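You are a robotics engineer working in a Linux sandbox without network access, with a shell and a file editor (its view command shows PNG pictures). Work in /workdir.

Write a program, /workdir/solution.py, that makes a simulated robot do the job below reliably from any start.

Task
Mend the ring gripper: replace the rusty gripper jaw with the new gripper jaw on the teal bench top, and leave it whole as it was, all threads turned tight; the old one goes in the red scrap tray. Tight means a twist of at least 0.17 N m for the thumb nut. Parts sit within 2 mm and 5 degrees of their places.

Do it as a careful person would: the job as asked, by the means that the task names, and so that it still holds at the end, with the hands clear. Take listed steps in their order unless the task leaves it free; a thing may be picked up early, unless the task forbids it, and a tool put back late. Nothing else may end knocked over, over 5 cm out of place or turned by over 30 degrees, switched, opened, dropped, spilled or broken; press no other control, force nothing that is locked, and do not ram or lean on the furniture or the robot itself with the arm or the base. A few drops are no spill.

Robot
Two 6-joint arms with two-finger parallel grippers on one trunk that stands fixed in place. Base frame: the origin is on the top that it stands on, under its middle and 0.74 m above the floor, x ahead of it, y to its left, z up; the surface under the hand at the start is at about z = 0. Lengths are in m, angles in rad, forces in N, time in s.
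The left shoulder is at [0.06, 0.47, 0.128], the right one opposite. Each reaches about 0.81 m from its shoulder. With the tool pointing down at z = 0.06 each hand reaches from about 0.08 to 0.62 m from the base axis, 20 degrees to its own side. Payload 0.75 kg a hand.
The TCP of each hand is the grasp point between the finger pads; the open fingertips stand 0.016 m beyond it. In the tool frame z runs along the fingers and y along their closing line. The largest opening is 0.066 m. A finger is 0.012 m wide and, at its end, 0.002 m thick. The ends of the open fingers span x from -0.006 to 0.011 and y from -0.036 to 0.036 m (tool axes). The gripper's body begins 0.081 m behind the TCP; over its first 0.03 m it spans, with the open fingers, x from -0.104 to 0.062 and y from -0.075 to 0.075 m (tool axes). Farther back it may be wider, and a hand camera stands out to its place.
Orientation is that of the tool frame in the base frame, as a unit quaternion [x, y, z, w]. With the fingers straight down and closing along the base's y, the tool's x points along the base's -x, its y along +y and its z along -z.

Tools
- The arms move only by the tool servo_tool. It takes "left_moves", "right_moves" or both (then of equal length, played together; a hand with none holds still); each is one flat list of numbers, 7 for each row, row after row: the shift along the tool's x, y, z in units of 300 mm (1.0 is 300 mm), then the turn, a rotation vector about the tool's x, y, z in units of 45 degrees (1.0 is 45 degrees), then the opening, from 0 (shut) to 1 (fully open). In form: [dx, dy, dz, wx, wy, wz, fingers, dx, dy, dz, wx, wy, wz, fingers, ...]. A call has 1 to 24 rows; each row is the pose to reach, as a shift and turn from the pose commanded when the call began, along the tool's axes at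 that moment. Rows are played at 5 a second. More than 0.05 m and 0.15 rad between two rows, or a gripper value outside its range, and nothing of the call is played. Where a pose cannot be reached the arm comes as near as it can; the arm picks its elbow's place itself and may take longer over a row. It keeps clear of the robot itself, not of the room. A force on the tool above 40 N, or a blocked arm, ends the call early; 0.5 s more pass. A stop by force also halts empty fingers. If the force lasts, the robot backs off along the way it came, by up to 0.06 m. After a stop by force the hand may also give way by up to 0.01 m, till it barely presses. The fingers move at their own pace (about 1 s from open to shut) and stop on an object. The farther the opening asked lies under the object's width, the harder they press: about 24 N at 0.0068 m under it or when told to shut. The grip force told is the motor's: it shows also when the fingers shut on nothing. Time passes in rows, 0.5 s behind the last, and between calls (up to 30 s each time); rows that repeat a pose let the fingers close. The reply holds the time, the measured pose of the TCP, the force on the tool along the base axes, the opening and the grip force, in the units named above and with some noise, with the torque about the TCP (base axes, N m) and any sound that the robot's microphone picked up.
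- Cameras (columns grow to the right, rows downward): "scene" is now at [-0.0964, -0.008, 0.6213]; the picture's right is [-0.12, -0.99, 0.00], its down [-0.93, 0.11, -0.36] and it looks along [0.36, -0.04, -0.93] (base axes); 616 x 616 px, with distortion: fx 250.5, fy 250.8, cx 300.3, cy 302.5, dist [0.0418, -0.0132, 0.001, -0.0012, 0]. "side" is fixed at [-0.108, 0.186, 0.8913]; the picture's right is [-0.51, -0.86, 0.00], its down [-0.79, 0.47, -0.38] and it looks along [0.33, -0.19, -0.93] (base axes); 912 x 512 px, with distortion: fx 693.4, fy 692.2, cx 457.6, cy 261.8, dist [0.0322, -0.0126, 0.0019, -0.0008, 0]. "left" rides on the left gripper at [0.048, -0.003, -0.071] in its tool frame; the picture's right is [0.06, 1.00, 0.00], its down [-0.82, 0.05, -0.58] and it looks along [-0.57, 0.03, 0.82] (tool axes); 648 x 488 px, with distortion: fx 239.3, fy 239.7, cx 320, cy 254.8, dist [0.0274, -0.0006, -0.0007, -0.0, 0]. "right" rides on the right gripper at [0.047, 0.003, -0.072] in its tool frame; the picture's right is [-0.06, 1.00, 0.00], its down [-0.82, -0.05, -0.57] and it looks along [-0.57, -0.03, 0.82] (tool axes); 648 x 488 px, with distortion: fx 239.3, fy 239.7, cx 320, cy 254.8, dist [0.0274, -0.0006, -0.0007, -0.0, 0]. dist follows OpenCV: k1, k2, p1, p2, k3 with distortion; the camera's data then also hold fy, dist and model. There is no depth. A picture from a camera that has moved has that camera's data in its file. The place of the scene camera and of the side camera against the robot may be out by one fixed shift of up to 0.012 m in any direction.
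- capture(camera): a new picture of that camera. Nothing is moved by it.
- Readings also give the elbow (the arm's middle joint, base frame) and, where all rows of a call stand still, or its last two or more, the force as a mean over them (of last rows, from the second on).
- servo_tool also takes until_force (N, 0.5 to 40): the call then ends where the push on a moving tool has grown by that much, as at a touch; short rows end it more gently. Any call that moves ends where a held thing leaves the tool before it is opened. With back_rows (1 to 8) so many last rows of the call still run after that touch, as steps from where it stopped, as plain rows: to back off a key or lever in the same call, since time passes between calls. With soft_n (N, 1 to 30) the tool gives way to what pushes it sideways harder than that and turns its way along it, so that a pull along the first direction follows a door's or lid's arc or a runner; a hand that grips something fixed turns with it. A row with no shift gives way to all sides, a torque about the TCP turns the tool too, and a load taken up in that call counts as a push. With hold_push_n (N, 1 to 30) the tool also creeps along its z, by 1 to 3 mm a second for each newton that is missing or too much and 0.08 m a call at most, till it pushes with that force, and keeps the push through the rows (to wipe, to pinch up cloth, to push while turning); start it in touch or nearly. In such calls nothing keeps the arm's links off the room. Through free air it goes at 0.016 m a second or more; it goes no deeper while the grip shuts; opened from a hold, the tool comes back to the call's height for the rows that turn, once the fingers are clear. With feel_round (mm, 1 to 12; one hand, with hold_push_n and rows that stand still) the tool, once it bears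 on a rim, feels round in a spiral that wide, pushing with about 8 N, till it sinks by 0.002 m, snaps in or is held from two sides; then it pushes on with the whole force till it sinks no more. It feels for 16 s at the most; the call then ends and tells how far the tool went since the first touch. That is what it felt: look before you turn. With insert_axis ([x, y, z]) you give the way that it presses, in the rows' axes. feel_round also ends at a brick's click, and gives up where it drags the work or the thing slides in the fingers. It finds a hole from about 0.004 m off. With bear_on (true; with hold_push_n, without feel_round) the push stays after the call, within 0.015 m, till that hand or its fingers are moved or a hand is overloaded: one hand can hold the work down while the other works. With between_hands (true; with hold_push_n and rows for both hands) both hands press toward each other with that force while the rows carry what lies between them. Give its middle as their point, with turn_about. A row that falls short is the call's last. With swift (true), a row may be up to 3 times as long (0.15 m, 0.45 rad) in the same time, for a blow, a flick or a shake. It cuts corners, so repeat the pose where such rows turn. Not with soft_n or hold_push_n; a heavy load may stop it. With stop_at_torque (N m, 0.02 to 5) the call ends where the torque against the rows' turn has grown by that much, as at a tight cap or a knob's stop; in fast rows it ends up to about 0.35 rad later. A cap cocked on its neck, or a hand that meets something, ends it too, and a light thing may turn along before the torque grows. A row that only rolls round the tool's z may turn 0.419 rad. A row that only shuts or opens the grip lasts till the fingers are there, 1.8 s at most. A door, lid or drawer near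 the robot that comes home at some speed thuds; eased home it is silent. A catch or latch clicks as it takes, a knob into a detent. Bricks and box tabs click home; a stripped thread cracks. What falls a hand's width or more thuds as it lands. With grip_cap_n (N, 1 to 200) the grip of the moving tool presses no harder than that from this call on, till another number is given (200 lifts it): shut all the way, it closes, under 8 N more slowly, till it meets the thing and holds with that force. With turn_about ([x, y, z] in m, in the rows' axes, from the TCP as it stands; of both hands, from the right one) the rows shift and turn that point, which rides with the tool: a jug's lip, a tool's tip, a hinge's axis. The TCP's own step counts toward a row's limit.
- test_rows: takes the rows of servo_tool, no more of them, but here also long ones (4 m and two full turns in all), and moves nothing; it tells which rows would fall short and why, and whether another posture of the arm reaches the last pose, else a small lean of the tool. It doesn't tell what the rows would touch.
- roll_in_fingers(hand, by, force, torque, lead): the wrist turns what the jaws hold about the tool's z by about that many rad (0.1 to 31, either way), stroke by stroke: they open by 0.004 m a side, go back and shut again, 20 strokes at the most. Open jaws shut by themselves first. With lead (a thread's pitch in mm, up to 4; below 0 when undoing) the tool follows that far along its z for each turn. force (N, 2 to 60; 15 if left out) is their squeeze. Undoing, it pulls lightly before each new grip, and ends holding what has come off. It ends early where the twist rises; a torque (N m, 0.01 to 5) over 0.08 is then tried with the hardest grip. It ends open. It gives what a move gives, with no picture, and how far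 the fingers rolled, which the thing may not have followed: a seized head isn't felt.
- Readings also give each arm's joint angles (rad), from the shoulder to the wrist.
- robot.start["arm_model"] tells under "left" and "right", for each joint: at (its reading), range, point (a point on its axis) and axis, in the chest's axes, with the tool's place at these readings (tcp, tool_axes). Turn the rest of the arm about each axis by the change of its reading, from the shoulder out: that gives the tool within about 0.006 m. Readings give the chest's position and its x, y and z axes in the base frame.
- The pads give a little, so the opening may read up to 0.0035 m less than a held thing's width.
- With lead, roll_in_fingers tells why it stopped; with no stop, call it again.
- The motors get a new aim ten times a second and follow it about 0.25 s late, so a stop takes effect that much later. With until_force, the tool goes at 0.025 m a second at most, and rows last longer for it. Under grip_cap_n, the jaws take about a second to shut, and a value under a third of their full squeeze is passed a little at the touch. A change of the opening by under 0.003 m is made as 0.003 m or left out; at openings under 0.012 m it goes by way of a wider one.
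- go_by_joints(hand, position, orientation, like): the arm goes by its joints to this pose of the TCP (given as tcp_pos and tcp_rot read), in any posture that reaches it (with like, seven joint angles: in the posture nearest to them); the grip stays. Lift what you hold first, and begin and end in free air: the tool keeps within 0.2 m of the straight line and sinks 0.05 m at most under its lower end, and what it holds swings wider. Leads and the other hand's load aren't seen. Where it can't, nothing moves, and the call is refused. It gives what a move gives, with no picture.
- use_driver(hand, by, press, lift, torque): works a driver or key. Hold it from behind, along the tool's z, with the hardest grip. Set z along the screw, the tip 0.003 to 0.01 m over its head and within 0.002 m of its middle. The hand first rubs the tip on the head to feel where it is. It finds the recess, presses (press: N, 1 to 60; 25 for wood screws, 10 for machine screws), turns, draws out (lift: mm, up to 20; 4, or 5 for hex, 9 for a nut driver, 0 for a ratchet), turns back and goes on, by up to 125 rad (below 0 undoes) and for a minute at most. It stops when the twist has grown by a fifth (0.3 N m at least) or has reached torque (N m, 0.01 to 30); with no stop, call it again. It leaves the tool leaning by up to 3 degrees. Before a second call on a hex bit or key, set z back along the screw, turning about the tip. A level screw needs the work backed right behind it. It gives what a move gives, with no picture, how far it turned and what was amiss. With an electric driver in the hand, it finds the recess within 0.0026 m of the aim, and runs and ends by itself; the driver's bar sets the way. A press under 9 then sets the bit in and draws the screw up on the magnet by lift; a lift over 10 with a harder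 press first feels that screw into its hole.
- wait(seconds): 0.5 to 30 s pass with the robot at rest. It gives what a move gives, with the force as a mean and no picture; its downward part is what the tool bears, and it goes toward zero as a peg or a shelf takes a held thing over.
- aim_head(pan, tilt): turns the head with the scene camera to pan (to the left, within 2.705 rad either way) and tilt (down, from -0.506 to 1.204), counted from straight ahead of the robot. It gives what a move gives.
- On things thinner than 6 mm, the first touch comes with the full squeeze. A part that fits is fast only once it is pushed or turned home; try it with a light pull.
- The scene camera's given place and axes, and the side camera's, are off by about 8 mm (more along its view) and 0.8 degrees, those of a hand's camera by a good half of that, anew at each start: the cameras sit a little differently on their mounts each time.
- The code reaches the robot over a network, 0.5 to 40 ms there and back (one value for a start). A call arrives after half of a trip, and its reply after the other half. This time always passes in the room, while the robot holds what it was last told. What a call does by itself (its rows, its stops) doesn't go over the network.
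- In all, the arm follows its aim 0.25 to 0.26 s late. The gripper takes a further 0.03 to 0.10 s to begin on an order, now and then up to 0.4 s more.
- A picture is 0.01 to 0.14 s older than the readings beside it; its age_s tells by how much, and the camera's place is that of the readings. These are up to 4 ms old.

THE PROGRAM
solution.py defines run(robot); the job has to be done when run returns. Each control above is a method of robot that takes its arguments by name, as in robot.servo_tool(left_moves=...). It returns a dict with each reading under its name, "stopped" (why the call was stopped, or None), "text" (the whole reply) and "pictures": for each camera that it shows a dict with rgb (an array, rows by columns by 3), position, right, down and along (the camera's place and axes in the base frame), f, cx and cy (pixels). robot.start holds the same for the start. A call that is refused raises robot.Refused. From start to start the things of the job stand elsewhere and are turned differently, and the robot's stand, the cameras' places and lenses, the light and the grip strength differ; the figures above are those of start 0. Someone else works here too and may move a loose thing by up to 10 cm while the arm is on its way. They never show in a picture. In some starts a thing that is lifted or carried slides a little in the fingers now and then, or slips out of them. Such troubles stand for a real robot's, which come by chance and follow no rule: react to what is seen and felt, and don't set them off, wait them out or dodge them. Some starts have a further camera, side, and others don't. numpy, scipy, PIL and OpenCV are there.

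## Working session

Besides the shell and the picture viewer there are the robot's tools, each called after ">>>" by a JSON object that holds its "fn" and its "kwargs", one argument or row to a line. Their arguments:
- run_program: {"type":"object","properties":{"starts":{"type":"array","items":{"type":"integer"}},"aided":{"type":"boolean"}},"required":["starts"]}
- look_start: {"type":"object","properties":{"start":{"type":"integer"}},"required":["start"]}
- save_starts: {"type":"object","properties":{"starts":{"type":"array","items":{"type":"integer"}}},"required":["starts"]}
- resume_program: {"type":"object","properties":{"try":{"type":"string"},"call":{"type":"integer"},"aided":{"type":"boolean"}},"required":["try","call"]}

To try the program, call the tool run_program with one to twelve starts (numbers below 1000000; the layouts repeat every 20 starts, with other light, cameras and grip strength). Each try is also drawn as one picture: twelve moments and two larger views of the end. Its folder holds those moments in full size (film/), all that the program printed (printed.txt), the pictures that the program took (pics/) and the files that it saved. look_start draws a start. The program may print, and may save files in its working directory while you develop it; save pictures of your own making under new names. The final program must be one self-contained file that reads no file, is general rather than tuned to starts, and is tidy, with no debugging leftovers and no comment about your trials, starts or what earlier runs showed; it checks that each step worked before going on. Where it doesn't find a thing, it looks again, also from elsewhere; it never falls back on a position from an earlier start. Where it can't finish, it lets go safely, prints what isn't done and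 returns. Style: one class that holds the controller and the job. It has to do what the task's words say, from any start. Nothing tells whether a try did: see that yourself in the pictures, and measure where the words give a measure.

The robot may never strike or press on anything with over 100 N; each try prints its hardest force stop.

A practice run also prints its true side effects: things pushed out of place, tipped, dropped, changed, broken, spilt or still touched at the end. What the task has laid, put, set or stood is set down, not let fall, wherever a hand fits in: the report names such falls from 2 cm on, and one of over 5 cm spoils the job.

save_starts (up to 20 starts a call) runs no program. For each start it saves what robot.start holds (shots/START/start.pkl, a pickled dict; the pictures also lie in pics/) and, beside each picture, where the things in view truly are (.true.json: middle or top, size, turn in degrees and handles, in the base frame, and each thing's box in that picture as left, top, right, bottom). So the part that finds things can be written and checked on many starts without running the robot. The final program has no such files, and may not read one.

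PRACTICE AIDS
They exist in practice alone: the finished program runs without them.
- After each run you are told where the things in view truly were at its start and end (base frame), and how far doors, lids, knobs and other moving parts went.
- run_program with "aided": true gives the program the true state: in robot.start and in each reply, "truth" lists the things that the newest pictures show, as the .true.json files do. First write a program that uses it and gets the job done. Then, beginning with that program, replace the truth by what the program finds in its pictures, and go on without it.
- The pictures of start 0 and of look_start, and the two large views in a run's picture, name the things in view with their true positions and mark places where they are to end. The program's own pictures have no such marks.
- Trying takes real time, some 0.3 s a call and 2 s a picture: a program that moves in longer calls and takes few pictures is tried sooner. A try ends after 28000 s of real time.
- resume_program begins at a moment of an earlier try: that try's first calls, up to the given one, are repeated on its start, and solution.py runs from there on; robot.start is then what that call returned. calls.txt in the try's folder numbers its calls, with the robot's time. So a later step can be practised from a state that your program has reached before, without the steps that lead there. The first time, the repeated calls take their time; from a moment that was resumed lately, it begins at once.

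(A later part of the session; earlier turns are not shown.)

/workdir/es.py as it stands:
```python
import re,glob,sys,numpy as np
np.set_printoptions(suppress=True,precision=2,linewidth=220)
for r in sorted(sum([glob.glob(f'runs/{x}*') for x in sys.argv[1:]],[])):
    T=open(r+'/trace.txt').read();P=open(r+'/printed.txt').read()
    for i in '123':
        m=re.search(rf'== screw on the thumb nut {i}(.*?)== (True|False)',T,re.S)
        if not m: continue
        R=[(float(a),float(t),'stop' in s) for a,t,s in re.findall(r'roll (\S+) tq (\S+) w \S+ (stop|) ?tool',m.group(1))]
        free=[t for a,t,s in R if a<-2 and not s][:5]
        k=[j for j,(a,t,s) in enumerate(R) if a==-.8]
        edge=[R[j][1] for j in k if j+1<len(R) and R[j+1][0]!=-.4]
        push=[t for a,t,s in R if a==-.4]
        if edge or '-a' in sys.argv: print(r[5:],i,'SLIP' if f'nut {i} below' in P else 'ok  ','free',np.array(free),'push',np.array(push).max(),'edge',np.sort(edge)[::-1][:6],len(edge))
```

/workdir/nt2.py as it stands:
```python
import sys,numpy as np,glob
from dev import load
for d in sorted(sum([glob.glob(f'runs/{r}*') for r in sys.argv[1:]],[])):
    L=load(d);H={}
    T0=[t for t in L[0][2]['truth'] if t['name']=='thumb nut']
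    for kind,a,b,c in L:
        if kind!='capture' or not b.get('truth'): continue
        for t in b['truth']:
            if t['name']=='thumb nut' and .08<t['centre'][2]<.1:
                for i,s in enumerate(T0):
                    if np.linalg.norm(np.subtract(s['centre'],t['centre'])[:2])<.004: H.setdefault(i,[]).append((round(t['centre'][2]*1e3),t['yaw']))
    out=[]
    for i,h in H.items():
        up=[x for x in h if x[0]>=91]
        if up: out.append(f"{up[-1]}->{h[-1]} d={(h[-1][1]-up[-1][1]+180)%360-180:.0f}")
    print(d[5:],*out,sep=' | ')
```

```bash
cd /workdir; ls runs | tail -40
```

```text
042_start107
043_start107
044_start124
044_start125
044_start126
044_start127
044_start128
044_start129
044_start130
044_start131
044_start132
044_start133
044_start134
044_start135
045_start125
046_start128
046_start136
046_start137
046_start138
046_start139
046_start140
046_start141
046_start142
046_start143
046_start144
046_start145
046_start146
047_start207
047_start208
047_start209
047_start210
047_start211
047_start212
047_start213
047_start214
047_start215
047_start216
047_start217
047_start218
x024_start10
```

```bash
cd /workdir && ls runs/047_start207 && for d in runs/047_*; do echo "== $d"; cat $d/printed.txt; done; tail -40 runs/047_start207/calls.txt | cut -c1-220
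```

```text
calls.txt
film
film.png
pics
printed.txt
solution.py
== runs/047_start207
Trying to fit the jaw cover: the jaw cover is not where it was
Trying to screw on the thumb nut 2: the thumb nut 2 has slid in the fingers
The ring gripper is mended.
== runs/047_start208
The ring gripper is mended.
== runs/047_start209
Trying to fit the guard ring: the guard ring slipped out of the fingers
The ring gripper is mended.
== runs/047_start210
The ring gripper is mended.
== runs/047_start211
Trying to take off the thumb nut 2: the thumb nut 2 slipped out of the fingers
The ring gripper is mended.
== runs/047_start212
The ring gripper is mended.
== runs/047_start213
The ring gripper is mended.
== runs/047_start214
The ring gripper is mended.
== runs/047_start215
Trying to fit the jaw cover: the jaw cover is not where it was
Trying to fit the jaw cover: the jaw cover is not where it was
The ring gripper is mended.
== runs/047_start216
The ring gripper is mended.
== runs/047_start217
Trying to fit the guard ring: the guard ring slipped out of the fingers
The ring gripper is mended.
== runs/047_start218
The ring gripper is mended.
854 1068.6 s servo_tool
855 1072.5 s servo_tool
856 1073.3 s servo_tool
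857 1074.4 s servo_tool
858 1077.9 s servo_tool
859 1079.1 s servo_tool
860 1083.0 s servo_tool
861 1083.7 s servo_tool
862 1084.9 s servo_tool
863 1088.4 s servo_tool
864 1089.7 s servo_tool
865 1093.7 s servo_tool
866 1094.4 s servo_tool
867 1095.5 s servo_tool
868 1099.1 s servo_tool
869 1100.3 s servo_tool
870 1103.3 s servo_tool
871 1104.0 s servo_tool
872 1105.2 s servo_tool
873 1106.3 s servo_tool
874 1107.4 s servo_tool
875 1108.9 s servo_tool
876 1109.6 s servo_tool
877 1110.7 s servo_tool
878 1111.7 s servo_tool
879 1112.4 s servo_tool
880 1113.7 s servo_tool
881 1114.7 s servo_tool
882 1115.4 s servo_tool
883 1116.5 s servo_tool
884 1117.3 s servo_tool
885 1118.4 s servo_tool
886 1119.9 s servo_tool
887 1119.9 s capture
888 1123.1 s servo_tool
889 1124.3 s servo_tool
890 1124.3 s capture
891 1125.5 s servo_tool
892 1125.5 s capture
893 1130.0 s servo_tool
```

```bash
cd /workdir && python nt2.py 046; python es.py 046 -a; grep -l "as tight as" runs/04[4-6]*/printed.txt
```

```text
046_start128 | (92, 8.0)->(86, 10.0) d=2 | (92, -72.0)->(86, -74.0) d=-2 | (92, 18.0)->(86, 17.0) d=-1
046_start136 | (92, -32.0)->(86, -30.0) d=2 | (92, 69.0)->(86, 72.0) d=3 | (92, -5.0)->(86, -7.0) d=-2
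046_start137 | (92, -24.0)->(86, -26.0) d=-2 | (92, 33.0)->(86, 34.0) d=1 | (92, -86.0)->(86, -83.0) d=3
046_start138 | (92, 16.0)->(86, 22.0) d=6 | (92, 45.0)->(86, 46.0) d=1 | (92, -15.0)->(86, -13.0) d=2
046_start139 | (92, 35.0)->(86, 27.0) d=-8 | (92, 25.0)->(86, 24.0) d=-1 | (92, -11.0)->(86, -10.0) d=1
046_start140 | (92, 49.0)->(86, 49.0) d=0 | (92, 31.0)->(86, 31.0) d=0 | (92, 14.0)->(86, 18.0) d=4
046_start141 | (92, -10.0)->(86, -9.0) d=1 | (92, -4.0)->(86, -7.0) d=-3 | (92, -44.0)->(86, -42.0) d=2
046_start142 | (92, 47.0)->(86, 47.0) d=0 | (92, 45.0)->(86, 45.0) d=0 | (92, 12.0)->(86, 17.0) d=5
046_start143 | (92, 27.0)->(86, 30.0) d=3 | (92, 37.0)->(86, 35.0) d=-2 | (92, 31.0)->(86, 34.0) d=3
046_start144 | (92, 1.0)->(86, -2.0) d=-3 | (92, 57.0)->(86, 52.0) d=-5 | (92, 3.0)->(86, 10.0) d=7
046_start145 | (92, 48.0)->(86, 45.0) d=-3 | (92, 77.0)->(86, 73.0) d=-4 | (92, 31.0)->(86, 30.0) d=-1
046_start146 | (92, 125.0)->(86, 130.0) d=5 | (92, 34.0)->(86, 35.0) d=1 | (92, 50.0)->(86, 53.0) d=3
046_start128 1 SLIP free [0.01 0.04 0.05 0.05 0.07] push 0.19 edge [0.26 0.25 0.24 0.24 0.23 0.23] 22
046_start128 2 SLIP free [] push 0.35 edge [0.23 0.22 0.21 0.2  0.2  0.2 ] 22
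046_start128 3 SLIP free [0.07 0.04 0.07 0.   0.05] push 0.2 edge [0.29 0.23 0.22 0.21 0.21 0.19] 22
046_start136 1 ok   free [0.07 0.06 0.04 0.06 0.11] push 0.23 edge [] 0
046_start136 2 ok   free [0.02 0.1  0.09 0.09 0.03] push 0.38 edge [0.41 0.41 0.4  0.25 0.25 0.16] 9
046_start136 3 ok   free [0.03 0.03 0.01 0.02 0.03] push 0.28 edge [0.34 0.31 0.22 0.21 0.13] 5
046_start137 1 ok   free [0.05 0.02 0.06 0.03 0.07] push 0.24 edge [0.16 0.15 0.14 0.12 0.09] 5
046_start137 2 ok   free [0.02 0.03 0.06 0.01 0.05] push 0.22 edge [0.28 0.26 0.25 0.24 0.24] 5
046_start137 3 SLIP free [0.03 0.03 0.01 0.05 0.04] push 0.21 edge [0.32 0.32 0.3  0.29 0.29 0.26] 22
046_start138 1 ok   free [0.07 0.04 0.01 0.03 0.02] push 0.25 edge [] 0
046_start138 2 ok   free [0.01 0.03 0.07 0.02 0.04] push 0.27 edge [] 0
046_start138 3 ok   free [0.06 0.05 0.05 0.07 0.05] push 0.18 edge [] 0
046_start139 1 ok   free [0.08 0.02 0.01 0.08 0.02] push 0.34 edge [] 0
046_start139 2 ok   free [0.07 0.07 0.05 0.02 0.06] push 0.27 edge [0.28 0.19 0.17 0.13 0.11] 5
046_start139 3 SLIP free [0.02 0.03 0.03 0.04 0.05] push 0.22 edge [0.38 0.28 0.26 0.23 0.23 0.22] 22
046_start140 1 ok   free [ 0.05  0.06 -0.01  0.01  0.04] push 0.24 edge [] 0
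046_start140 2 ok   free [0.03 0.04 0.   0.05 0.05] push 0.21 edge [] 0
046_start140 3 ok   free [ 0.04  0.05  0.07  0.02 -0.01] push 0.28 edge [] 0
046_start141 1 ok   free [0.01 0.06 0.06 0.   0.06] push 0.33 edge [0.25 0.22 0.16 0.15 0.13] 5
046_start141 2 ok   free [0.06 0.02 0.1  0.03 0.04] push 0.25 edge [0.28 0.23] 2
046_start141 3 ok   free [ 0.05 -0.01  0.02  0.01  0.04] push 0.29 edge [] 0
046_start142 1 ok   free [0.05 0.1  0.04 0.08 0.06] push 0.35 edge [] 0
046_start142 2 ok   free [-0.01  0.07  0.09  0.05  0.02] push 0.26 edge [] 0
046_start142 3 ok   free [0.06 0.08 0.08 0.05 0.06] push 0.21 edge [] 0
046_start143 1 ok   free [0.04 0.04 0.04 0.07 0.04] push 0.24 edge [] 0
046_start143 2 ok   free [0.05 0.03 0.06 0.08 0.01] push 0.23 edge [] 0
046_start143 3 ok   free [ 0.08  0.05  0.03 -0.03  0.04] push 0.24 edge [] 0
046_start144 1 ok   free [ 0.03 -0.04  0.06 -0.01  0.05] push 0.32 edge [0.33 0.3  0.3  0.27 0.25 0.22] 17
046_start144 2 ok   free [0.01 0.04 0.07 0.04 0.  ] push 0.2 edge [] 0
046_start144 3 SLIP free [0.   0.09 0.03 0.09 0.06] push 0.26 edge [0.3  0.3  0.23 0.22 0.21 0.2 ] 22
046_start145 1 SLIP free [0.06 0.04 0.03 0.05 0.04] push 0.26 edge [0.34 0.34 0.29 0.28 0.26 0.26] 22
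046_start145 2 SLIP free [ 0.08  0.07  0.07  0.06 -0.01] push 0.24 edge [0.32 0.3  0.28 0.27 0.27 0.26] 22
046_start145 3 SLIP free [0.03 0.06 0.07 0.04 0.01] push 0.24 edge [0.28 0.26 0.24 0.24 0.23 0.2 ] 22
046_start146 1 ok   free [0.01 0.03 0.03 0.05 0.02] push 0.22 edge [] 0
046_start146 2 ok   free [0.08 0.04 0.04 0.03 0.01] push 0.21 edge [] 0
046_start146 3 ok   free [0.04 0.02 0.05 0.05 0.01] push 0.27 edge [] 0
runs/044_start124/printed.txt
runs/044_start127/printed.txt
runs/044_start129/printed.txt
runs/044_start131/printed.txt
runs/044_start132/printed.txt
runs/044_start133/printed.txt
runs/044_start135/printed.txt
runs/046_start128/printed.txt
runs/046_start137/printed.txt
runs/046_start139/printed.txt
runs/046_start144/printed.txt
runs/046_start145/printed.txt
```

```bash
cd /workdir && diff job_v046.py final_047.py | head -150; md5sum runs/047_start207/solution.py; cat runs/046_start128/solution.py; cat runs/046_start128/printed.txt; for d in runs/046_* runs/047_*; do echo $d $(tail -1 $d/calls.txt); done
```

```text
49a50
> WRIST_DRAG, TORQUE_NOISE = 0.04, 0.07                       # what friction adds to a torque reading; most it scatters
306c307,308
<                   pose=None, hold=None, gripped=None, held=None, seen=True, fallen=False, misses=0, decoys=[])
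---
>                   pose=None, hold=None, gripped=None, held=None, seen=True, fallen=False,
>                   misses=0, decoys=[], twists=[])
935a938
>         nut.twists = []
937c940
<             print(f'The fingers slip on the {nut.name} below {TIGHT_TORQUE} N m; it is as tight as they can turn it.')
---
>             print(f'The {nut.name} is as tight as the fingers can turn it: about {sorted(nut.twists)[-3]:.2f} N m.')
941c944
<         """Yields, time and again, whether a slow twist at a nut rises to torque, and works at the nut in between.
---
>         """Yields, time and again, whether a twist at a nut rises to torque; slow twists measure, quick ones work.
943,944c946,947
<         The wrist swings back at a stop, so each twist ends with a push that has none. The strokes in between are quick,
<         and as the pads' edges bite better than their flats, they move toward these till the nut begins to slide out.
---
>         The wrist swings back at a stop, so each slow twist ends with a push that has none. As the pads' edges bite
>         better than their flats, the quick strokes move toward these till the nut begins to slide out.
953c956
<                 self.roll(0.8 * way)
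---
>                 nut.twists.append(abs(self.roll(0.8 * way)[self.arm.hand + '_wrist_torque'][2]) - WRIST_DRAG)
956a960,961
>                 if nut.twists[-1] > torque + TORQUE_NOISE:
>                     yield True
1044c1049
<             spare, tool = max(((self.access(arm, tool, hand_balls(hold.opening), part), tool) for tool in
---
>             spare, tool = max(((self.access(arm, tool, hand_balls(hold.opening), part, 0.15), tool) for tool in
1419c1424
<     def access(self, arm, tool, balls, part):
---
>     def access(self, arm, tool, balls, part, joint_margin=0.1):
1425c1430
<         if angles_for(arm, tool, 0.1) is None or angles_for(arm, top, 0.1) is None:
---
>         if angles_for(arm, tool, joint_margin) is None or angles_for(arm, top, joint_margin) is None:
be307ffc0160d536bd9cb064bfabf670  runs/047_start207/solution.py
import sys; sys.path.insert(0,'/workdir')
from devjob import go
def run(robot): go(robot)
The fingers slip on the thumb nut 1 below 0.21 N m; it is as tight as they can turn it.
The fingers slip on the thumb nut 2 below 0.21 N m; it is as tight as they can turn it.
The fingers slip on the thumb nut 3 below 0.21 N m; it is as tight as they can turn it.
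The ring gripper is mended.
runs/046_start128 1497 1770.9 s servo_tool
runs/046_start136 920 1229.1 s servo_tool
runs/046_start137 1027 1351.9 s servo_tool
runs/046_start138 818 1050.6 s servo_tool
runs/046_start139 1007 1286.8 s servo_tool
runs/046_start140 847 1119.4 s servo_tool
runs/046_start141 936 1241.3 s servo_tool
runs/046_start142 807 1052.2 s servo_tool
runs/046_start143 843 1148.4 s servo_tool
runs/046_start144 1128 1415.9 s servo_tool
runs/046_start145 1449 1721.1 s servo_tool
runs/046_start146 829 1125.0 s servo_tool
runs/047_start207 893 1130.0 s servo_tool
runs/047_start208 986 1214.2 s servo_tool
runs/047_start209 1097 1327.6 s servo_tool
runs/047_start210 824 1082.9 s servo_tool
runs/047_start211 960 1236.8 s servo_tool
runs/047_start212 807 1087.5 s servo_tool
runs/047_start213 834 1081.7 s servo_tool
runs/047_start214 788 1050.8 s servo_tool
runs/047_start215 827 1145.4 s servo_tool
runs/047_start216 902 1139.4 s servo_tool
runs/047_start217 819 1114.7 s servo_tool
runs/047_start218 866 1119.1 s servo_tool
```

```bash
cd /workdir && cmp job.py final_047.py && printf "import sys; sys.path.insert(0,'/workdir')\nfrom devjob import go\ndef run(robot): go(robot)\n" > solution.py && cat solution.py
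```

```text
import sys; sys.path.insert(0,'/workdir')
from devjob import go
def run(robot): go(robot)
```

>>> {"fn": "run_program", "kwargs": {
  "starts": [207,208,209,211,213,216,218,128,135,139,144,145],
  "aided": true
}}

```text
start 207: the program ran to its end; ended at 1165 s after 955 calls; force stops 0; side effects: none; picture: runs/048_start207/film.png
truly, at the start (base frame, m): gripper jaw middle [0.324, 0.161, 0.024], turned -156.0 degrees; gripper jaw middle [0.272, 0.043, 0.066], turned 30.0 degrees; gripper jaw middle [0.228, 0.043, 0.066], turned 150.0 degrees; jaw cover middle [0.25, 0.03, 0.072], turned -90.0 degrees; guard ring middle [0.25, 0.03, 0.075], turned -90.0 degrees; thumb nut middle [0.289, 0.008, 0.086], turned -90.0 degrees; thumb nut middle [0.25, 0.075, 0.086], turned -90.0 degrees; thumb nut middle [0.211, 0.008, 0.086], turned -90.0 degrees; rusty gripper jaw middle [0.25, 0.005, 0.066], turned -90.0 degrees; red scrap tray top [0.147, -0.201, 0.004], turned -96.0 degrees; leaflet middle [0.503, 0.026, 0.133], turned -90.0 degrees; scrap tray middle [0.147, -0.201, 0.015], turned -96.0 degrees
truly, at the end (base frame, m): gripper jaw middle [0.25, 0.005, 0.066], turned -91.0 degrees; gripper jaw middle [0.272, 0.043, 0.066], turned 30.0 degrees; gripper jaw middle [0.228, 0.043, 0.066], turned 150.0 degrees; jaw cover middle [0.25, 0.03, 0.072], turned -90.0 degrees; guard ring middle [0.25, 0.029, 0.075], turned -90.0 degrees; thumb nut middle [0.289, 0.008, 0.086], turned 6.0 degrees; thumb nut middle [0.25, 0.075, 0.086], turned 39.0 degrees; thumb nut middle [0.211, 0.008, 0.086], turned 25.0 degrees; rusty gripper jaw middle [0.145, -0.204, 0.028], turned 0.0 degrees; red scrap tray top [0.147, -0.201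, 0.004], turned -96.0 degrees; scrap tray middle [0.147, -0.201, 0.015], turned -96.0 degrees
Trying to take off the thumb nut 3: the thumb nut 3 slipped out of the fingers
The ring gripper is mended.

start 208: the program ran to its end; ended at 1368 s after 1143 calls; force stops 0; side effects: none; picture: runs/048_start208/film.png
truly, at the start (base frame, m): gripper jaw middle [0.245, 0.206, 0.024], turned -5.0 degrees; gripper jaw middle [0.122, 0.093, 0.066], turned 30.0 degrees; gripper jaw middle [0.078, 0.093, 0.066], turned 150.0 degrees; jaw cover middle [0.1, 0.08, 0.072], turned -90.0 degrees; guard ring middle [0.1, 0.08, 0.075], turned -90.0 degrees; thumb nut middle [0.139, 0.058, 0.086], turned -90.0 degrees; thumb nut middle [0.1, 0.125, 0.086], turned -90.0 degrees; thumb nut middle [0.061, 0.058, 0.086], turned -90.0 degrees; rusty gripper jaw middle [0.1, 0.055, 0.066], turned -90.0 degrees; red scrap tray top [0.063, -0.134, 0.004], turned -97.0 degrees; leaflet middle [0.348, -0.044, 0.133], turned -93.0 degrees
truly, at the end (base frame, m): gripper jaw middle [0.1, 0.055, 0.066], turned -91.0 degrees; gripper jaw middle [0.122, 0.093, 0.066], turned 30.0 degrees; gripper jaw middle [0.078, 0.093, 0.066], turned 150.0 degrees; jaw cover middle [0.1, 0.079, 0.072], turned -90.0 degrees; guard ring middle [0.1, 0.08, 0.075], turned -90.0 degrees; thumb nut middle [0.139, 0.058, 0.086], turned 74.0 degrees; thumb nut middle [0.1, 0.125, 0.086], turned -82.0 degrees; thumb nut middle [0.061, 0.058, 0.086], turned 23.0 degrees; rusty gripper jaw middle [0.064, -0.133, 0.028], turned 0.0 degrees; red scrap tray top [0.063, -0.134, 0.004], turned -97.0 degrees
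The ring gripper is mended.

start 209: the program ran to its end; ended at 1231 s after 946 calls; force stops 0; side effects: none; picture: runs/048_start209/film.png
truly, at the start (base frame, m): gripper jaw middle [0.12, 0.196, 0.024], turned -77.0 degrees; gripper jaw middle [0.372, 0.143, 0.066], turned 30.0 degrees; gripper jaw middle [0.328, 0.143, 0.066], turned 150.0 degrees; jaw cover middle [0.35, 0.13, 0.072], turned -90.0 degrees; guard ring middle [0.35, 0.13, 0.075], turned -90.0 degrees; thumb nut middle [0.389, 0.108, 0.086], turned -90.0 degrees; thumb nut middle [0.35, 0.175, 0.086], turned -90.0 degrees; thumb nut middle [0.311, 0.108, 0.086], turned -90.0 degrees; rusty gripper jaw middle [0.35, 0.105, 0.066], turned -90.0 degrees; red scrap tray top [0.334, -0.127, 0.004], turned -94.0 degrees; scrap tray middle [0.334, -0.127, 0.015], turned -94.0 degrees; leaflet middle [0.559, 0.195, 0.133], turned -86.0 degrees
truly, at the end (base frame, m): gripper jaw middle [0.35, 0.105, 0.066], turned -90.0 degrees; gripper jaw middle [0.372, 0.143, 0.066], turned 30.0 degrees; gripper jaw middle [0.328, 0.143, 0.066], turned 150.0 degrees; jaw cover middle [0.35, 0.13, 0.072], turned -90.0 degrees; guard ring middle [0.35, 0.13, 0.075], turned -90.0 degrees; thumb nut middle [0.389, 0.108, 0.086], turned -4.0 degrees; thumb nut middle [0.35, 0.175, 0.086], turned 43.0 degrees; thumb nut middle [0.311, 0.108, 0.086], turned 76.0 degrees; rusty gripper jaw middle [0.334, -0.127, 0.028], turned 1.0 degrees; red scrap tray top [0.334, -0.127, 0.004], turned -94.0 degrees; scrap tray middle [0.334, -0.127, 0.015], turned -94.0 degrees
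Trying to take off the thumb nut 3: the thumb nut 3 slipped out of the fingers
Trying to fit the guard ring: the guard ring slipped out of the fingers
The ring gripper is mended.

start 211: the program ran to its end; ended at 1350 s after 1082 calls; force stops 0; side effects: none; picture: runs/048_start211/film.png
truly, at the start (base frame, m): gripper jaw middle [0.322, 0.134, 0.024], turned -113.0 degrees; gripper jaw middle [0.222, 0.093, 0.066], turned 30.0 degrees; gripper jaw middle [0.178, 0.093, 0.066], turned 150.0 degrees; jaw cover middle [0.2, 0.08, 0.072], turned -90.0 degrees; guard ring middle [0.2, 0.08, 0.075], turned -90.0 degrees; thumb nut middle [0.239, 0.058, 0.086], turned -90.0 degrees; thumb nut middle [0.2, 0.125, 0.086], turned -90.0 degrees; thumb nut middle [0.161, 0.058, 0.086], turned -90.0 degrees; rusty gripper jaw middle [0.2, 0.055, 0.066], turned -90.0 degrees; red scrap tray top [0.199, -0.207, 0.004], turned -125.0 degrees; scrap tray middle [0.199, -0.207, 0.015], turned -125.0 degrees; leaflet middle [0.463, 0.205, 0.133], turned -88.0 degrees
truly, at the end (base frame, m): gripper jaw middle [0.2, 0.055, 0.066], turned -90.0 degrees; gripper jaw middle [0.222, 0.093, 0.066], turned 30.0 degrees; gripper jaw middle [0.178, 0.093, 0.066], turned 150.0 degrees; jaw cover middle [0.2, 0.079, 0.072], turned -90.0 degrees; guard ring middle [0.2, 0.079, 0.075], turned -90.0 degrees; thumb nut middle [0.239, 0.058, 0.086], turned 36.0 degrees; thumb nut middle [0.2, 0.125, 0.086], turned 21.0 degrees; thumb nut middle [0.161, 0.058, 0.086], turned 46.0 degrees; rusty gripper jaw middle [0.196, -0.21, 0.028], turned 0.0 degrees; red scrap tray top [0.199, -0.207, 0.004], turned -125.0 degrees; scrap tray middle [0.199, -0.207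, 0.015], turned -125.0 degrees; leaflet middle [0.463, 0.205, 0.133], turned -88.0 degrees
The ring gripper is mended.

start 213: the program ran to its end; ended at 1080 s after 812 calls; force stops 0; side effects: none; picture: runs/048_start213/film.png
truly, at the start (base frame, m): gripper jaw middle [0.318, -0.085, 0.024], turned 93.0 degrees; gripper jaw middle [0.322, 0.093, 0.066], turned 30.0 degrees; gripper jaw middle [0.278, 0.093, 0.066], turned 150.0 degrees; jaw cover middle [0.3, 0.08, 0.072], turned -90.0 degrees; guard ring middle [0.3, 0.08, 0.075], turned -90.0 degrees; thumb nut middle [0.339, 0.058, 0.086], turned -90.0 degrees; thumb nut middle [0.3, 0.125, 0.086], turned -90.0 degrees; thumb nut middle [0.261, 0.058, 0.086], turned -90.0 degrees; rusty gripper jaw middle [0.3, 0.055, 0.066], turned -90.0 degrees; red scrap tray top [0.209, -0.076, 0.004], turned -57.0 degrees; scrap tray middle [0.209, -0.076, 0.015], turned -57.0 degrees; leaflet middle [0.52, 0.08, 0.133], turned -103.0 degrees
truly, at the end (base frame, m): gripper jaw middle [0.3, 0.055, 0.066], turned -90.0 degrees; gripper jaw middle [0.322, 0.093, 0.066], turned 30.0 degrees; gripper jaw middle [0.278, 0.093, 0.066], turned 150.0 degrees; jaw cover middle [0.3, 0.08, 0.072], turned -90.0 degrees; guard ring middle [0.3, 0.079, 0.075], turned -90.0 degrees; thumb nut middle [0.339, 0.058, 0.086], turned -132.0 degrees; thumb nut middle [0.3, 0.125, 0.086], turned 41.0 degrees; thumb nut middle [0.261, 0.058, 0.086], turned 59.0 degrees; rusty gripper jaw middle [0.208, -0.077, 0.028], turned -90.0 degrees; red scrap tray top [0.209, -0.076, 0.004], turned -57.0 degrees
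The ring gripper is mended.

start 216: the program ran to its end; ended at 1075 s after 816 calls; force stops 0; side effects: none; picture: runs/048_start216/film.png
truly, at the start (base frame, m): gripper jaw middle [0.371, 0.074, 0.024], turned -84.0 degrees; gripper jaw middle [0.272, -0.007, 0.066], turned 30.0 degrees; gripper jaw middle [0.228, -0.007, 0.066], turned 150.0 degrees; jaw cover middle [0.25, -0.02, 0.072], turned -90.0 degrees; guard ring middle [0.25, -0.02, 0.075], turned -90.0 degrees; thumb nut middle [0.289, -0.042, 0.086], turned -90.0 degrees; thumb nut middle [0.25, 0.025, 0.086], turned -90.0 degrees; thumb nut middle [0.211, -0.042, 0.086], turned -90.0 degrees; rusty gripper jaw middle [0.25, -0.045, 0.066], turned -90.0 degrees; red scrap tray top [0.188, -0.32, 0.004], turned -76.0 degrees; leaflet middle [0.525, -0.149, 0.133], turned -85.0 degrees; scrap tray middle [0.188, -0.32, 0.015], turned -76.0 degrees
truly, at the end (base frame, m): gripper jaw middle [0.25, -0.046, 0.066], turned -90.0 degrees; gripper jaw middle [0.272, -0.007, 0.066], turned 30.0 degrees; gripper jaw middle [0.228, -0.007, 0.066], turned 150.0 degrees; jaw cover middle [0.25, -0.019, 0.072], turned -90.0 degrees; guard ring middle [0.25, -0.02, 0.075], turned -90.0 degrees; thumb nut middle [0.289, -0.042, 0.086], turned 43.0 degrees; thumb nut middle [0.25, 0.025, 0.086], turned 58.0 degrees; thumb nut middle [0.211, -0.042, 0.086], turned 0.0 degrees; rusty gripper jaw middle [0.186, -0.32, 0.028], turned 1.0 degrees; red scrap tray top [0.188, -0.32, 0.004], turned -76.0 degrees; scrap tray middle [0.188, -0.32, 0.015], turned -76.0 degrees
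The ring gripper is mended.

start 218: the program ran to its end; ended at 1151 s after 947 calls; force stops 0; side effects: none; picture: runs/048_start218/film.png
truly, at the start (base frame, m): gripper jaw middle [0.239, 0.228, 0.024], turned 52.0 degrees; gripper jaw middle [0.172, 0.043, 0.066], turned 30.0 degrees; gripper jaw middle [0.128, 0.043, 0.066], turned 150.0 degrees; jaw cover middle [0.15, 0.03, 0.072], turned -90.0 degrees; guard ring middle [0.15, 0.03, 0.075], turned -90.0 degrees; thumb nut middle [0.189, 0.008, 0.086], turned -90.0 degrees; thumb nut middle [0.15, 0.075, 0.086], turned -90.0 degrees; thumb nut middle [0.111, 0.008, 0.086], turned -90.0 degrees; rusty gripper jaw middle [0.15, 0.005, 0.066], turned -90.0 degrees; red scrap tray top [0.22, -0.218, 0.004], turned -95.0 degrees; leaflet middle [0.432, 0.109, 0.133], turned -88.0 degrees; scrap tray middle [0.22, -0.218, 0.015], turned -95.0 degrees
truly, at the end (base frame, m): gripper jaw middle [0.15, 0.005, 0.066], turned -90.0 degrees; gripper jaw middle [0.172, 0.043, 0.066], turned 30.0 degrees; gripper jaw middle [0.128, 0.043, 0.066], turned 150.0 degrees; jaw cover middle [0.15, 0.029, 0.072], turned -90.0 degrees; guard ring middle [0.15, 0.029, 0.075], turned -90.0 degrees; thumb nut middle [0.189, 0.008, 0.086], turned 62.0 degrees; thumb nut middle [0.15, 0.075, 0.086], turned 45.0 degrees; thumb nut middle [0.111, 0.008, 0.086], turned 27.0 degrees; rusty gripper jaw middle [0.223, -0.218, 0.028], turned 1.0 degrees; red scrap tray top [0.22, -0.218, 0.004], turned -95.0 degrees; scrap tray middle [0.22, -0.218, 0.015], turned -95.0 degrees; leaflet middle [0.432, 0.109, 0.133], turned -88.0 degrees
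Trying to screw on the thumb nut 3: the thumb nut 3 has slid in the fingers
The ring gripper is mended.

start 128: the program ran to its end; ended at 1605 s after 1340 calls; force stops 0; side effects: none; picture: runs/048_start128/film.png
truly, at the start (base frame, m): gripper jaw middle [0.245, 0.206, 0.024], turned -5.0 degrees; gripper jaw middle [0.122, 0.093, 0.066], turned 30.0 degrees; gripper jaw middle [0.078, 0.093, 0.066], turned 150.0 degrees; jaw cover middle [0.1, 0.08, 0.072], turned -90.0 degrees; guard ring middle [0.1, 0.08, 0.075], turned -90.0 degrees; thumb nut middle [0.139, 0.058, 0.086], turned -90.0 degrees; thumb nut middle [0.1, 0.125, 0.086], turned -90.0 degrees; thumb nut middle [0.061, 0.058, 0.086], turned -90.0 degrees; rusty gripper jaw middle [0.1, 0.055, 0.066], turned -90.0 degrees; red scrap tray top [0.063, -0.134, 0.004], turned -97.0 degrees
truly, at the end (base frame, m): gripper jaw middle [0.1, 0.054, 0.066], turned -89.0 degrees; gripper jaw middle [0.122, 0.093, 0.066], turned 30.0 degrees; gripper jaw middle [0.078, 0.093, 0.066], turned 150.0 degrees; jaw cover middle [0.1, 0.08, 0.072], turned -90.0 degrees; guard ring middle [0.099, 0.08, 0.075], turned -90.0 degrees; thumb nut middle [0.139, 0.058, 0.086], turned 91.0 degrees; thumb nut middle [0.1, 0.125, 0.086], turned -17.0 degrees; thumb nut middle [0.061, 0.058, 0.086], turned 32.0 degrees; rusty gripper jaw middle [0.063, -0.134, 0.028], turned 1.0 degrees; red scrap tray top [0.063, -0.134, 0.004], turned -97.0 degrees
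The thumb nut 1 is as tight as the fingers can turn it: about 0.19 N m.
The thumb nut 3 is as tight as the fingers can turn it: about 0.17 N m.
The ring gripper is mended.

start 135: the program ran to its end; ended at 1615 s after 1302 calls; force stops 0; side effects: none; picture: runs/048_start135/film.png
truly, at the start (base frame, m): gripper jaw middle [0.185, 0.235, 0.024], turned -84.0 degrees; gripper jaw middle [0.172, 0.093, 0.066], turned 30.0 degrees; gripper jaw middle [0.128, 0.093, 0.066], turned 150.0 degrees; jaw cover middle [0.15, 0.08, 0.072], turned -90.0 degrees; guard ring middle [0.15, 0.08, 0.075], turned -90.0 degrees; thumb nut middle [0.189, 0.058, 0.086], turned -90.0 degrees; thumb nut middle [0.15, 0.125, 0.086], turned -90.0 degrees; thumb nut middle [0.111, 0.058, 0.086], turned -90.0 degrees; rusty gripper jaw middle [0.15, 0.055, 0.066], turned -90.0 degrees; red scrap tray top [0.126, -0.107, 0.004], turned -94.0 degrees; leaflet middle [0.39, 0.09, 0.133], turned -80.0 degrees
truly, at the end (base frame, m): gripper jaw middle [0.15, 0.054, 0.066], turned -90.0 degrees; gripper jaw middle [0.172, 0.093, 0.066], turned 30.0 degrees; gripper jaw middle [0.128, 0.093, 0.066], turned 150.0 degrees; jaw cover middle [0.15, 0.08, 0.072], turned -90.0 degrees; guard ring middle [0.15, 0.08, 0.075], turned -90.0 degrees; thumb nut middle [0.189, 0.058, 0.086], turned 26.0 degrees; thumb nut middle [0.15, 0.125, 0.086], turned 0.0 degrees; thumb nut middle [0.111, 0.058, 0.086], turned 13.0 degrees; rusty gripper jaw middle [0.126, -0.103, 0.028], turned -2.0 degrees; red scrap tray top [0.126, -0.107, 0.004], turned -94.0 degrees; leaflet middle [0.39, 0.09, 0.133], turned -80.0 degrees
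The thumb nut 1 is as tight as the fingers can turn it: about 0.23 N m.
The thumb nut 2 is as tight as the fingers can turn it: about 0.19 N m.
The thumb nut 3 is as tight as the fingers can turn it: about 0.23 N m.
The ring gripper is mended.

start 139: the program ran to its end; ended at 1235 s after 1064 calls; force stops 0; side effects: none; picture: runs/048_start139/film.png
truly, at the start (base frame, m): gripper jaw middle [0.214, 0.264, 0.024], turned -52.0 degrees; gripper jaw middle [0.222, 0.093, 0.066], turned 30.0 degrees; gripper jaw middle [0.178, 0.093, 0.066], turned 150.0 degrees; jaw cover middle [0.2, 0.08, 0.072], turned -90.0 degrees; guard ring middle [0.2, 0.08, 0.075], turned -90.0 degrees; thumb nut middle [0.239, 0.058, 0.086], turned -90.0 degrees; thumb nut middle [0.2, 0.125, 0.086], turned -90.0 degrees; thumb nut middle [0.161, 0.058, 0.086], turned -90.0 degrees; rusty gripper jaw middle [0.2, 0.055, 0.066], turned -90.0 degrees; red scrap tray top [0.09, -0.238, 0.004], turned -110.0 degrees; leaflet middle [0.447, 0.096, 0.133], turned -80.0 degrees; scrap tray middle [0.09, -0.238, 0.015], turned -110.0 degrees
truly, at the end (base frame, m): gripper jaw middle [0.2, 0.055, 0.066], turned -89.0 degrees; gripper jaw middle [0.222, 0.093, 0.066], turned 30.0 degrees; gripper jaw middle [0.178, 0.093, 0.066], turned 150.0 degrees; jaw cover middle [0.2, 0.08, 0.072], turned -90.0 degrees; guard ring middle [0.2, 0.08, 0.075], turned -90.0 degrees; thumb nut middle [0.239, 0.057, 0.086], turned 38.0 degrees; thumb nut middle [0.2, 0.125, 0.086], turned 22.0 degrees; thumb nut middle [0.161, 0.058, 0.086], turned -16.0 degrees; rusty gripper jaw middle [0.088, -0.239, 0.028], turned 0.0 degrees; red scrap tray top [0.09, -0.238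, 0.004], turned -110.0 degrees; scrap tray middle [0.09, -0.238, 0.015], turned -110.0 degrees
Trying to fit the new jaw: the new jaw does not go in
The ring gripper is mended.

start 144: the program ran to its end; ended at 1409 s after 1209 calls; force stops 0; side effects: none; picture: runs/048_start144/film.png
truly, at the start (base frame, m): gripper jaw middle [0.309, -0.059, 0.024], turned 72.0 degrees; gripper jaw middle [0.222, 0.043, 0.066], turned 30.0 degrees; gripper jaw middle [0.178, 0.043, 0.066], turned 150.0 degrees; jaw cover middle [0.2, 0.03, 0.072], turned -90.0 degrees; guard ring middle [0.2, 0.03, 0.075], turned -90.0 degrees; thumb nut middle [0.239, 0.008, 0.086], turned -90.0 degrees; thumb nut middle [0.2, 0.075, 0.086], turned -90.0 degrees; thumb nut middle [0.161, 0.008, 0.086], turned -90.0 degrees; rusty gripper jaw middle [0.2, 0.005, 0.066], turned -90.0 degrees; red scrap tray top [0.208, -0.168, 0.004], turned -104.0 degrees; scrap tray middle [0.208, -0.168, 0.015], turned -104.0 degrees; leaflet middle [0.455, 0.053, 0.133], turned -96.0 degrees
truly, at the end (base frame, m): gripper jaw middle [0.2, 0.004, 0.066], turned -90.0 degrees; gripper jaw middle [0.222, 0.043, 0.066], turned 30.0 degrees; gripper jaw middle [0.178, 0.043, 0.066], turned 150.0 degrees; jaw cover middle [0.2, 0.03, 0.072], turned -90.0 degrees; guard ring middle [0.2, 0.03, 0.075], turned -90.0 degrees; thumb nut middle [0.239, 0.008, 0.086], turned -11.0 degrees; thumb nut middle [0.2, 0.075, 0.086], turned 34.0 degrees; thumb nut middle [0.161, 0.008, 0.086], turned 71.0 degrees; rusty gripper jaw middle [0.206, -0.169, 0.028], turned 0.0 degrees; red scrap tray top [0.208, -0.168, 0.004], turned -104.0 degrees; scrap tray middle [0.208, -0.168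, 0.015], turned -104.0 degrees
The thumb nut 3 is as tight as the fingers can turn it: about 0.18 N m.
The ring gripper is mended.

start 145: the program ran to its end; ended at 1408 s after 1094 calls; force stops 0; side effects: none; picture: runs/048_start145/film.png
truly, at the start (base frame, m): gripper jaw middle [0.128, 0.16, 0.024], turned -156.0 degrees; gripper jaw middle [0.272, 0.143, 0.066], turned 30.0 degrees; gripper jaw middle [0.228, 0.143, 0.066], turned 150.0 degrees; jaw cover middle [0.25, 0.13, 0.072], turned -90.0 degrees; guard ring middle [0.25, 0.13, 0.075], turned -90.0 degrees; thumb nut middle [0.289, 0.108, 0.086], turned -90.0 degrees; thumb nut middle [0.25, 0.175, 0.086], turned -90.0 degrees; thumb nut middle [0.211, 0.108, 0.086], turned -90.0 degrees; rusty gripper jaw middle [0.25, 0.105, 0.066], turned -90.0 degrees; red scrap tray top [0.222, -0.137, 0.004], turned -77.0 degrees; scrap tray middle [0.222, -0.137, 0.015], turned -77.0 degrees; leaflet middle [0.493, 0.163, 0.133], turned -101.0 degrees
truly, at the end (base frame, m): gripper jaw middle [0.25, 0.104, 0.066], turned -90.0 degrees; gripper jaw middle [0.272, 0.143, 0.066], turned 30.0 degrees; gripper jaw middle [0.228, 0.143, 0.066], turned 150.0 degrees; jaw cover middle [0.251, 0.129, 0.072], turned -90.0 degrees; guard ring middle [0.251, 0.13, 0.075], turned -90.0 degrees; thumb nut middle [0.289, 0.108, 0.086], turned -6.0 degrees; thumb nut middle [0.25, 0.175, 0.086], turned 45.0 degrees; thumb nut middle [0.211, 0.108, 0.086], turned 30.0 degrees; rusty gripper jaw middle [0.219, -0.136, 0.028], turned 0.0 degrees; red scrap tray top [0.222, -0.137, 0.004], turned -77.0 degrees; scrap tray middle [0.222, -0.137, 0.015], turned -77.0 degrees; leaflet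 middle [0.493, 0.163, 0.133], turned -101.0 degrees
The thumb nut 2 is as tight as the fingers can turn it: about 0.24 N m.
The thumb nut 3 is as tight as the fingers can turn it: about 0.22 N m.
The ring gripper is mended.
```

```bash
cd /workdir && cp final_047.py solution.py && md5sum solution.py && python nt2.py 048; python es.py 048 -a
```

```text
be307ffc0160d536bd9cb064bfabf670  solution.py
048_start128 | (92, 95.0)->(86, 91.0) d=-4 | (92, -13.0)->(86, -17.0) d=-4 | (92, 25.0)->(86, 32.0) d=7
048_start135 | (92, 24.0)->(86, 26.0) d=2 | (92, 6.0)->(86, 0.0) d=-6 | (92, 14.0)->(86, 13.0) d=-1
048_start139 | (92, 36.0)->(86, 38.0) d=2 | (92, 22.0)->(86, 22.0) d=0 | (92, -17.0)->(86, -16.0) d=1
048_start144 | (92, -2.0)->(86, -11.0) d=-9 | (92, 27.0)->(86, 34.0) d=7 | (92, 72.0)->(86, 71.0) d=-1
048_start145 | (92, -4.0)->(86, -6.0) d=-2 | (92, 42.0)->(86, 45.0) d=3 | (92, 34.0)->(86, 30.0) d=-4
048_start207 | (92, 7.0)->(86, 6.0) d=-1 | (92, 40.0)->(86, 39.0) d=-1 | (92, 22.0)->(86, 25.0) d=3
048_start208 | (92, 76.0)->(86, 74.0) d=-2 | (92, -77.0)->(86, -82.0) d=-5 | (92, 18.0)->(86, 23.0) d=5
048_start209 | (92, -9.0)->(86, -4.0) d=5 | (92, 47.0)->(86, 43.0) d=-4 | (92, 71.0)->(86, 76.0) d=5
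048_start211 | (92, 43.0)->(86, 36.0) d=-7 | (92, 37.0)->(86, 21.0) d=-16 | (92, 49.0)->(86, 46.0) d=-3
048_start213 | (92, -134.0)->(86, -132.0) d=2 | (92, 41.0)->(86, 41.0) d=0 | (92, 57.0)->(86, 59.0) d=2
048_start216 | (92, 42.0)->(86, 43.0) d=1 | (92, 57.0)->(86, 58.0) d=1 | (92, -3.0)->(86, 0.0) d=3
048_start218 | (92, 56.0)->(86, 62.0) d=6 | (92, 44.0)->(86, 45.0) d=1 | (92, 21.0)->(86, 27.0) d=6
048_start128 1 ok   free [0.06 0.09 0.02 0.04 0.  ] push 0.18 edge [0.23 0.23 0.23 0.22 0.21 0.2 ] 22
048_start128 2 ok   free [] push 0.18 edge [0.27] 1
048_start128 3 ok   free [0.12 0.07 0.08 0.01 0.04] push 0.21 edge [0.3  0.22 0.21 0.21 0.2  0.2 ] 22
048_start135 1 ok   free [0.03 0.06 0.   0.   0.05] push 0.26 edge [0.29 0.29 0.27 0.26 0.24 0.24] 22
048_start135 2 ok   free [0.07 0.05 0.   0.04 0.07] push 0.23 edge [0.28 0.24 0.23 0.22 0.22 0.21] 22
048_start135 3 ok   free [0.   0.1  0.05 0.06 0.05] push 0.23 edge [0.28 0.27 0.27 0.27 0.27 0.26] 22
048_start139 1 ok   free [-0.02 -0.02 -0.02  0.02 -0.01] push 0.18 edge [0.2  0.17 0.16] 3
048_start139 2 ok   free [0.   0.02 0.04 0.07 0.08] push 0.29 edge [] 0
048_start139 3 ok   free [0.02 0.05 0.08 0.07 0.02] push 0.3 edge [] 0
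048_start144 1 ok   free [-0.02  0.08  0.03  0.03  0.06] push 0.19 edge [] 0
048_start144 2 ok   free [-0.01  0.02  0.01  0.    0.07] push 0.19 edge [0.22 0.21 0.21 0.19 0.18 0.17] 11
048_start144 3 ok   free [0.01 0.   0.03 0.06 0.04] push 0.27 edge [0.3  0.27 0.22 0.21 0.2  0.2 ] 22
048_start145 1 ok   free [0.06 0.03 0.08 0.08 0.02] push 0.21 edge [0.24 0.13] 2
048_start145 2 ok   free [0.04 0.   0.01 0.02 0.02] push 0.27 edge [0.32 0.29 0.28 0.27 0.26 0.24] 22
048_start145 3 ok   free [0.03 0.06 0.11 0.05 0.07] push 0.27 edge [0.28 0.27 0.26 0.24 0.24 0.24] 22
048_start207 1 ok   free [0.04 0.01 0.04 0.06 0.1 ] push 0.32 edge [] 0
048_start207 2 ok   free [0.06 0.01 0.08 0.04 0.06] push 0.32 edge [] 0
048_start207 3 ok   free [ 0.02  0.02  0.02 -0.01  0.07] push 0.32 edge [] 0
048_start208 1 ok   free [0.03 0.02 0.01 0.05 0.  ] push 0.24 edge [0.26 0.25 0.24 0.21 0.19 0.19] 13
048_start208 2 ok   free [] push 0.28 edge [] 0
048_start208 3 ok   free [ 0.05  0.    0.04 -0.02  0.05] push 0.27 edge [] 0
048_start209 1 ok   free [0.04 0.03 0.04 0.1  0.03] push 0.2 edge [0.27 0.27 0.24 0.24 0.21 0.17] 7
048_start209 2 ok   free [0.05 0.07 0.04 0.02 0.05] push 0.17 edge [] 0
048_start209 3 ok   free [0.09 0.   0.05 0.04 0.06] push 0.17 edge [] 0
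048_start211 1 ok   free [ 0.02  0.1   0.06  0.05 -0.03] push 0.18 edge [0.28 0.16] 2
048_start211 2 ok   free [0.01 0.05 0.01 0.03 0.07] push 0.21 edge [0.29 0.28 0.25 0.25 0.24 0.24] 17
048_start211 3 ok   free [0.01 0.05 0.01 0.07 0.07] push 0.26 edge [0.26 0.25 0.21 0.21 0.2  0.2 ] 14
048_start213 1 ok   free [0.08 0.05 0.03 0.   0.03] push 0.32 edge [] 0
048_start213 2 ok   free [0.05 0.06 0.04 0.07 0.05] push 0.3 edge [] 0
048_start213 3 ok   free [0.08 0.02 0.05 0.05 0.04] push 0.35 edge [] 0
048_start216 1 ok   free [0.03 0.07 0.03 0.05 0.06] push 0.2 edge [] 0
048_start216 2 ok   free [0.09 0.05 0.04 0.08 0.01] push 0.32 edge [] 0
048_start216 3 ok   free [0.04 0.04 0.02 0.04 0.06] push 0.33 edge [] 0
048_start218 1 ok   free [0.06 0.02 0.07 0.04 0.07] push 0.27 edge [] 0
048_start218 2 ok   free [0.05 0.04 0.   0.05 0.04] push 0.25 edge [] 0
048_start218 3 ok   free [0.04 0.05 0.03 0.01 0.02] push 0.24 edge [] 0
```

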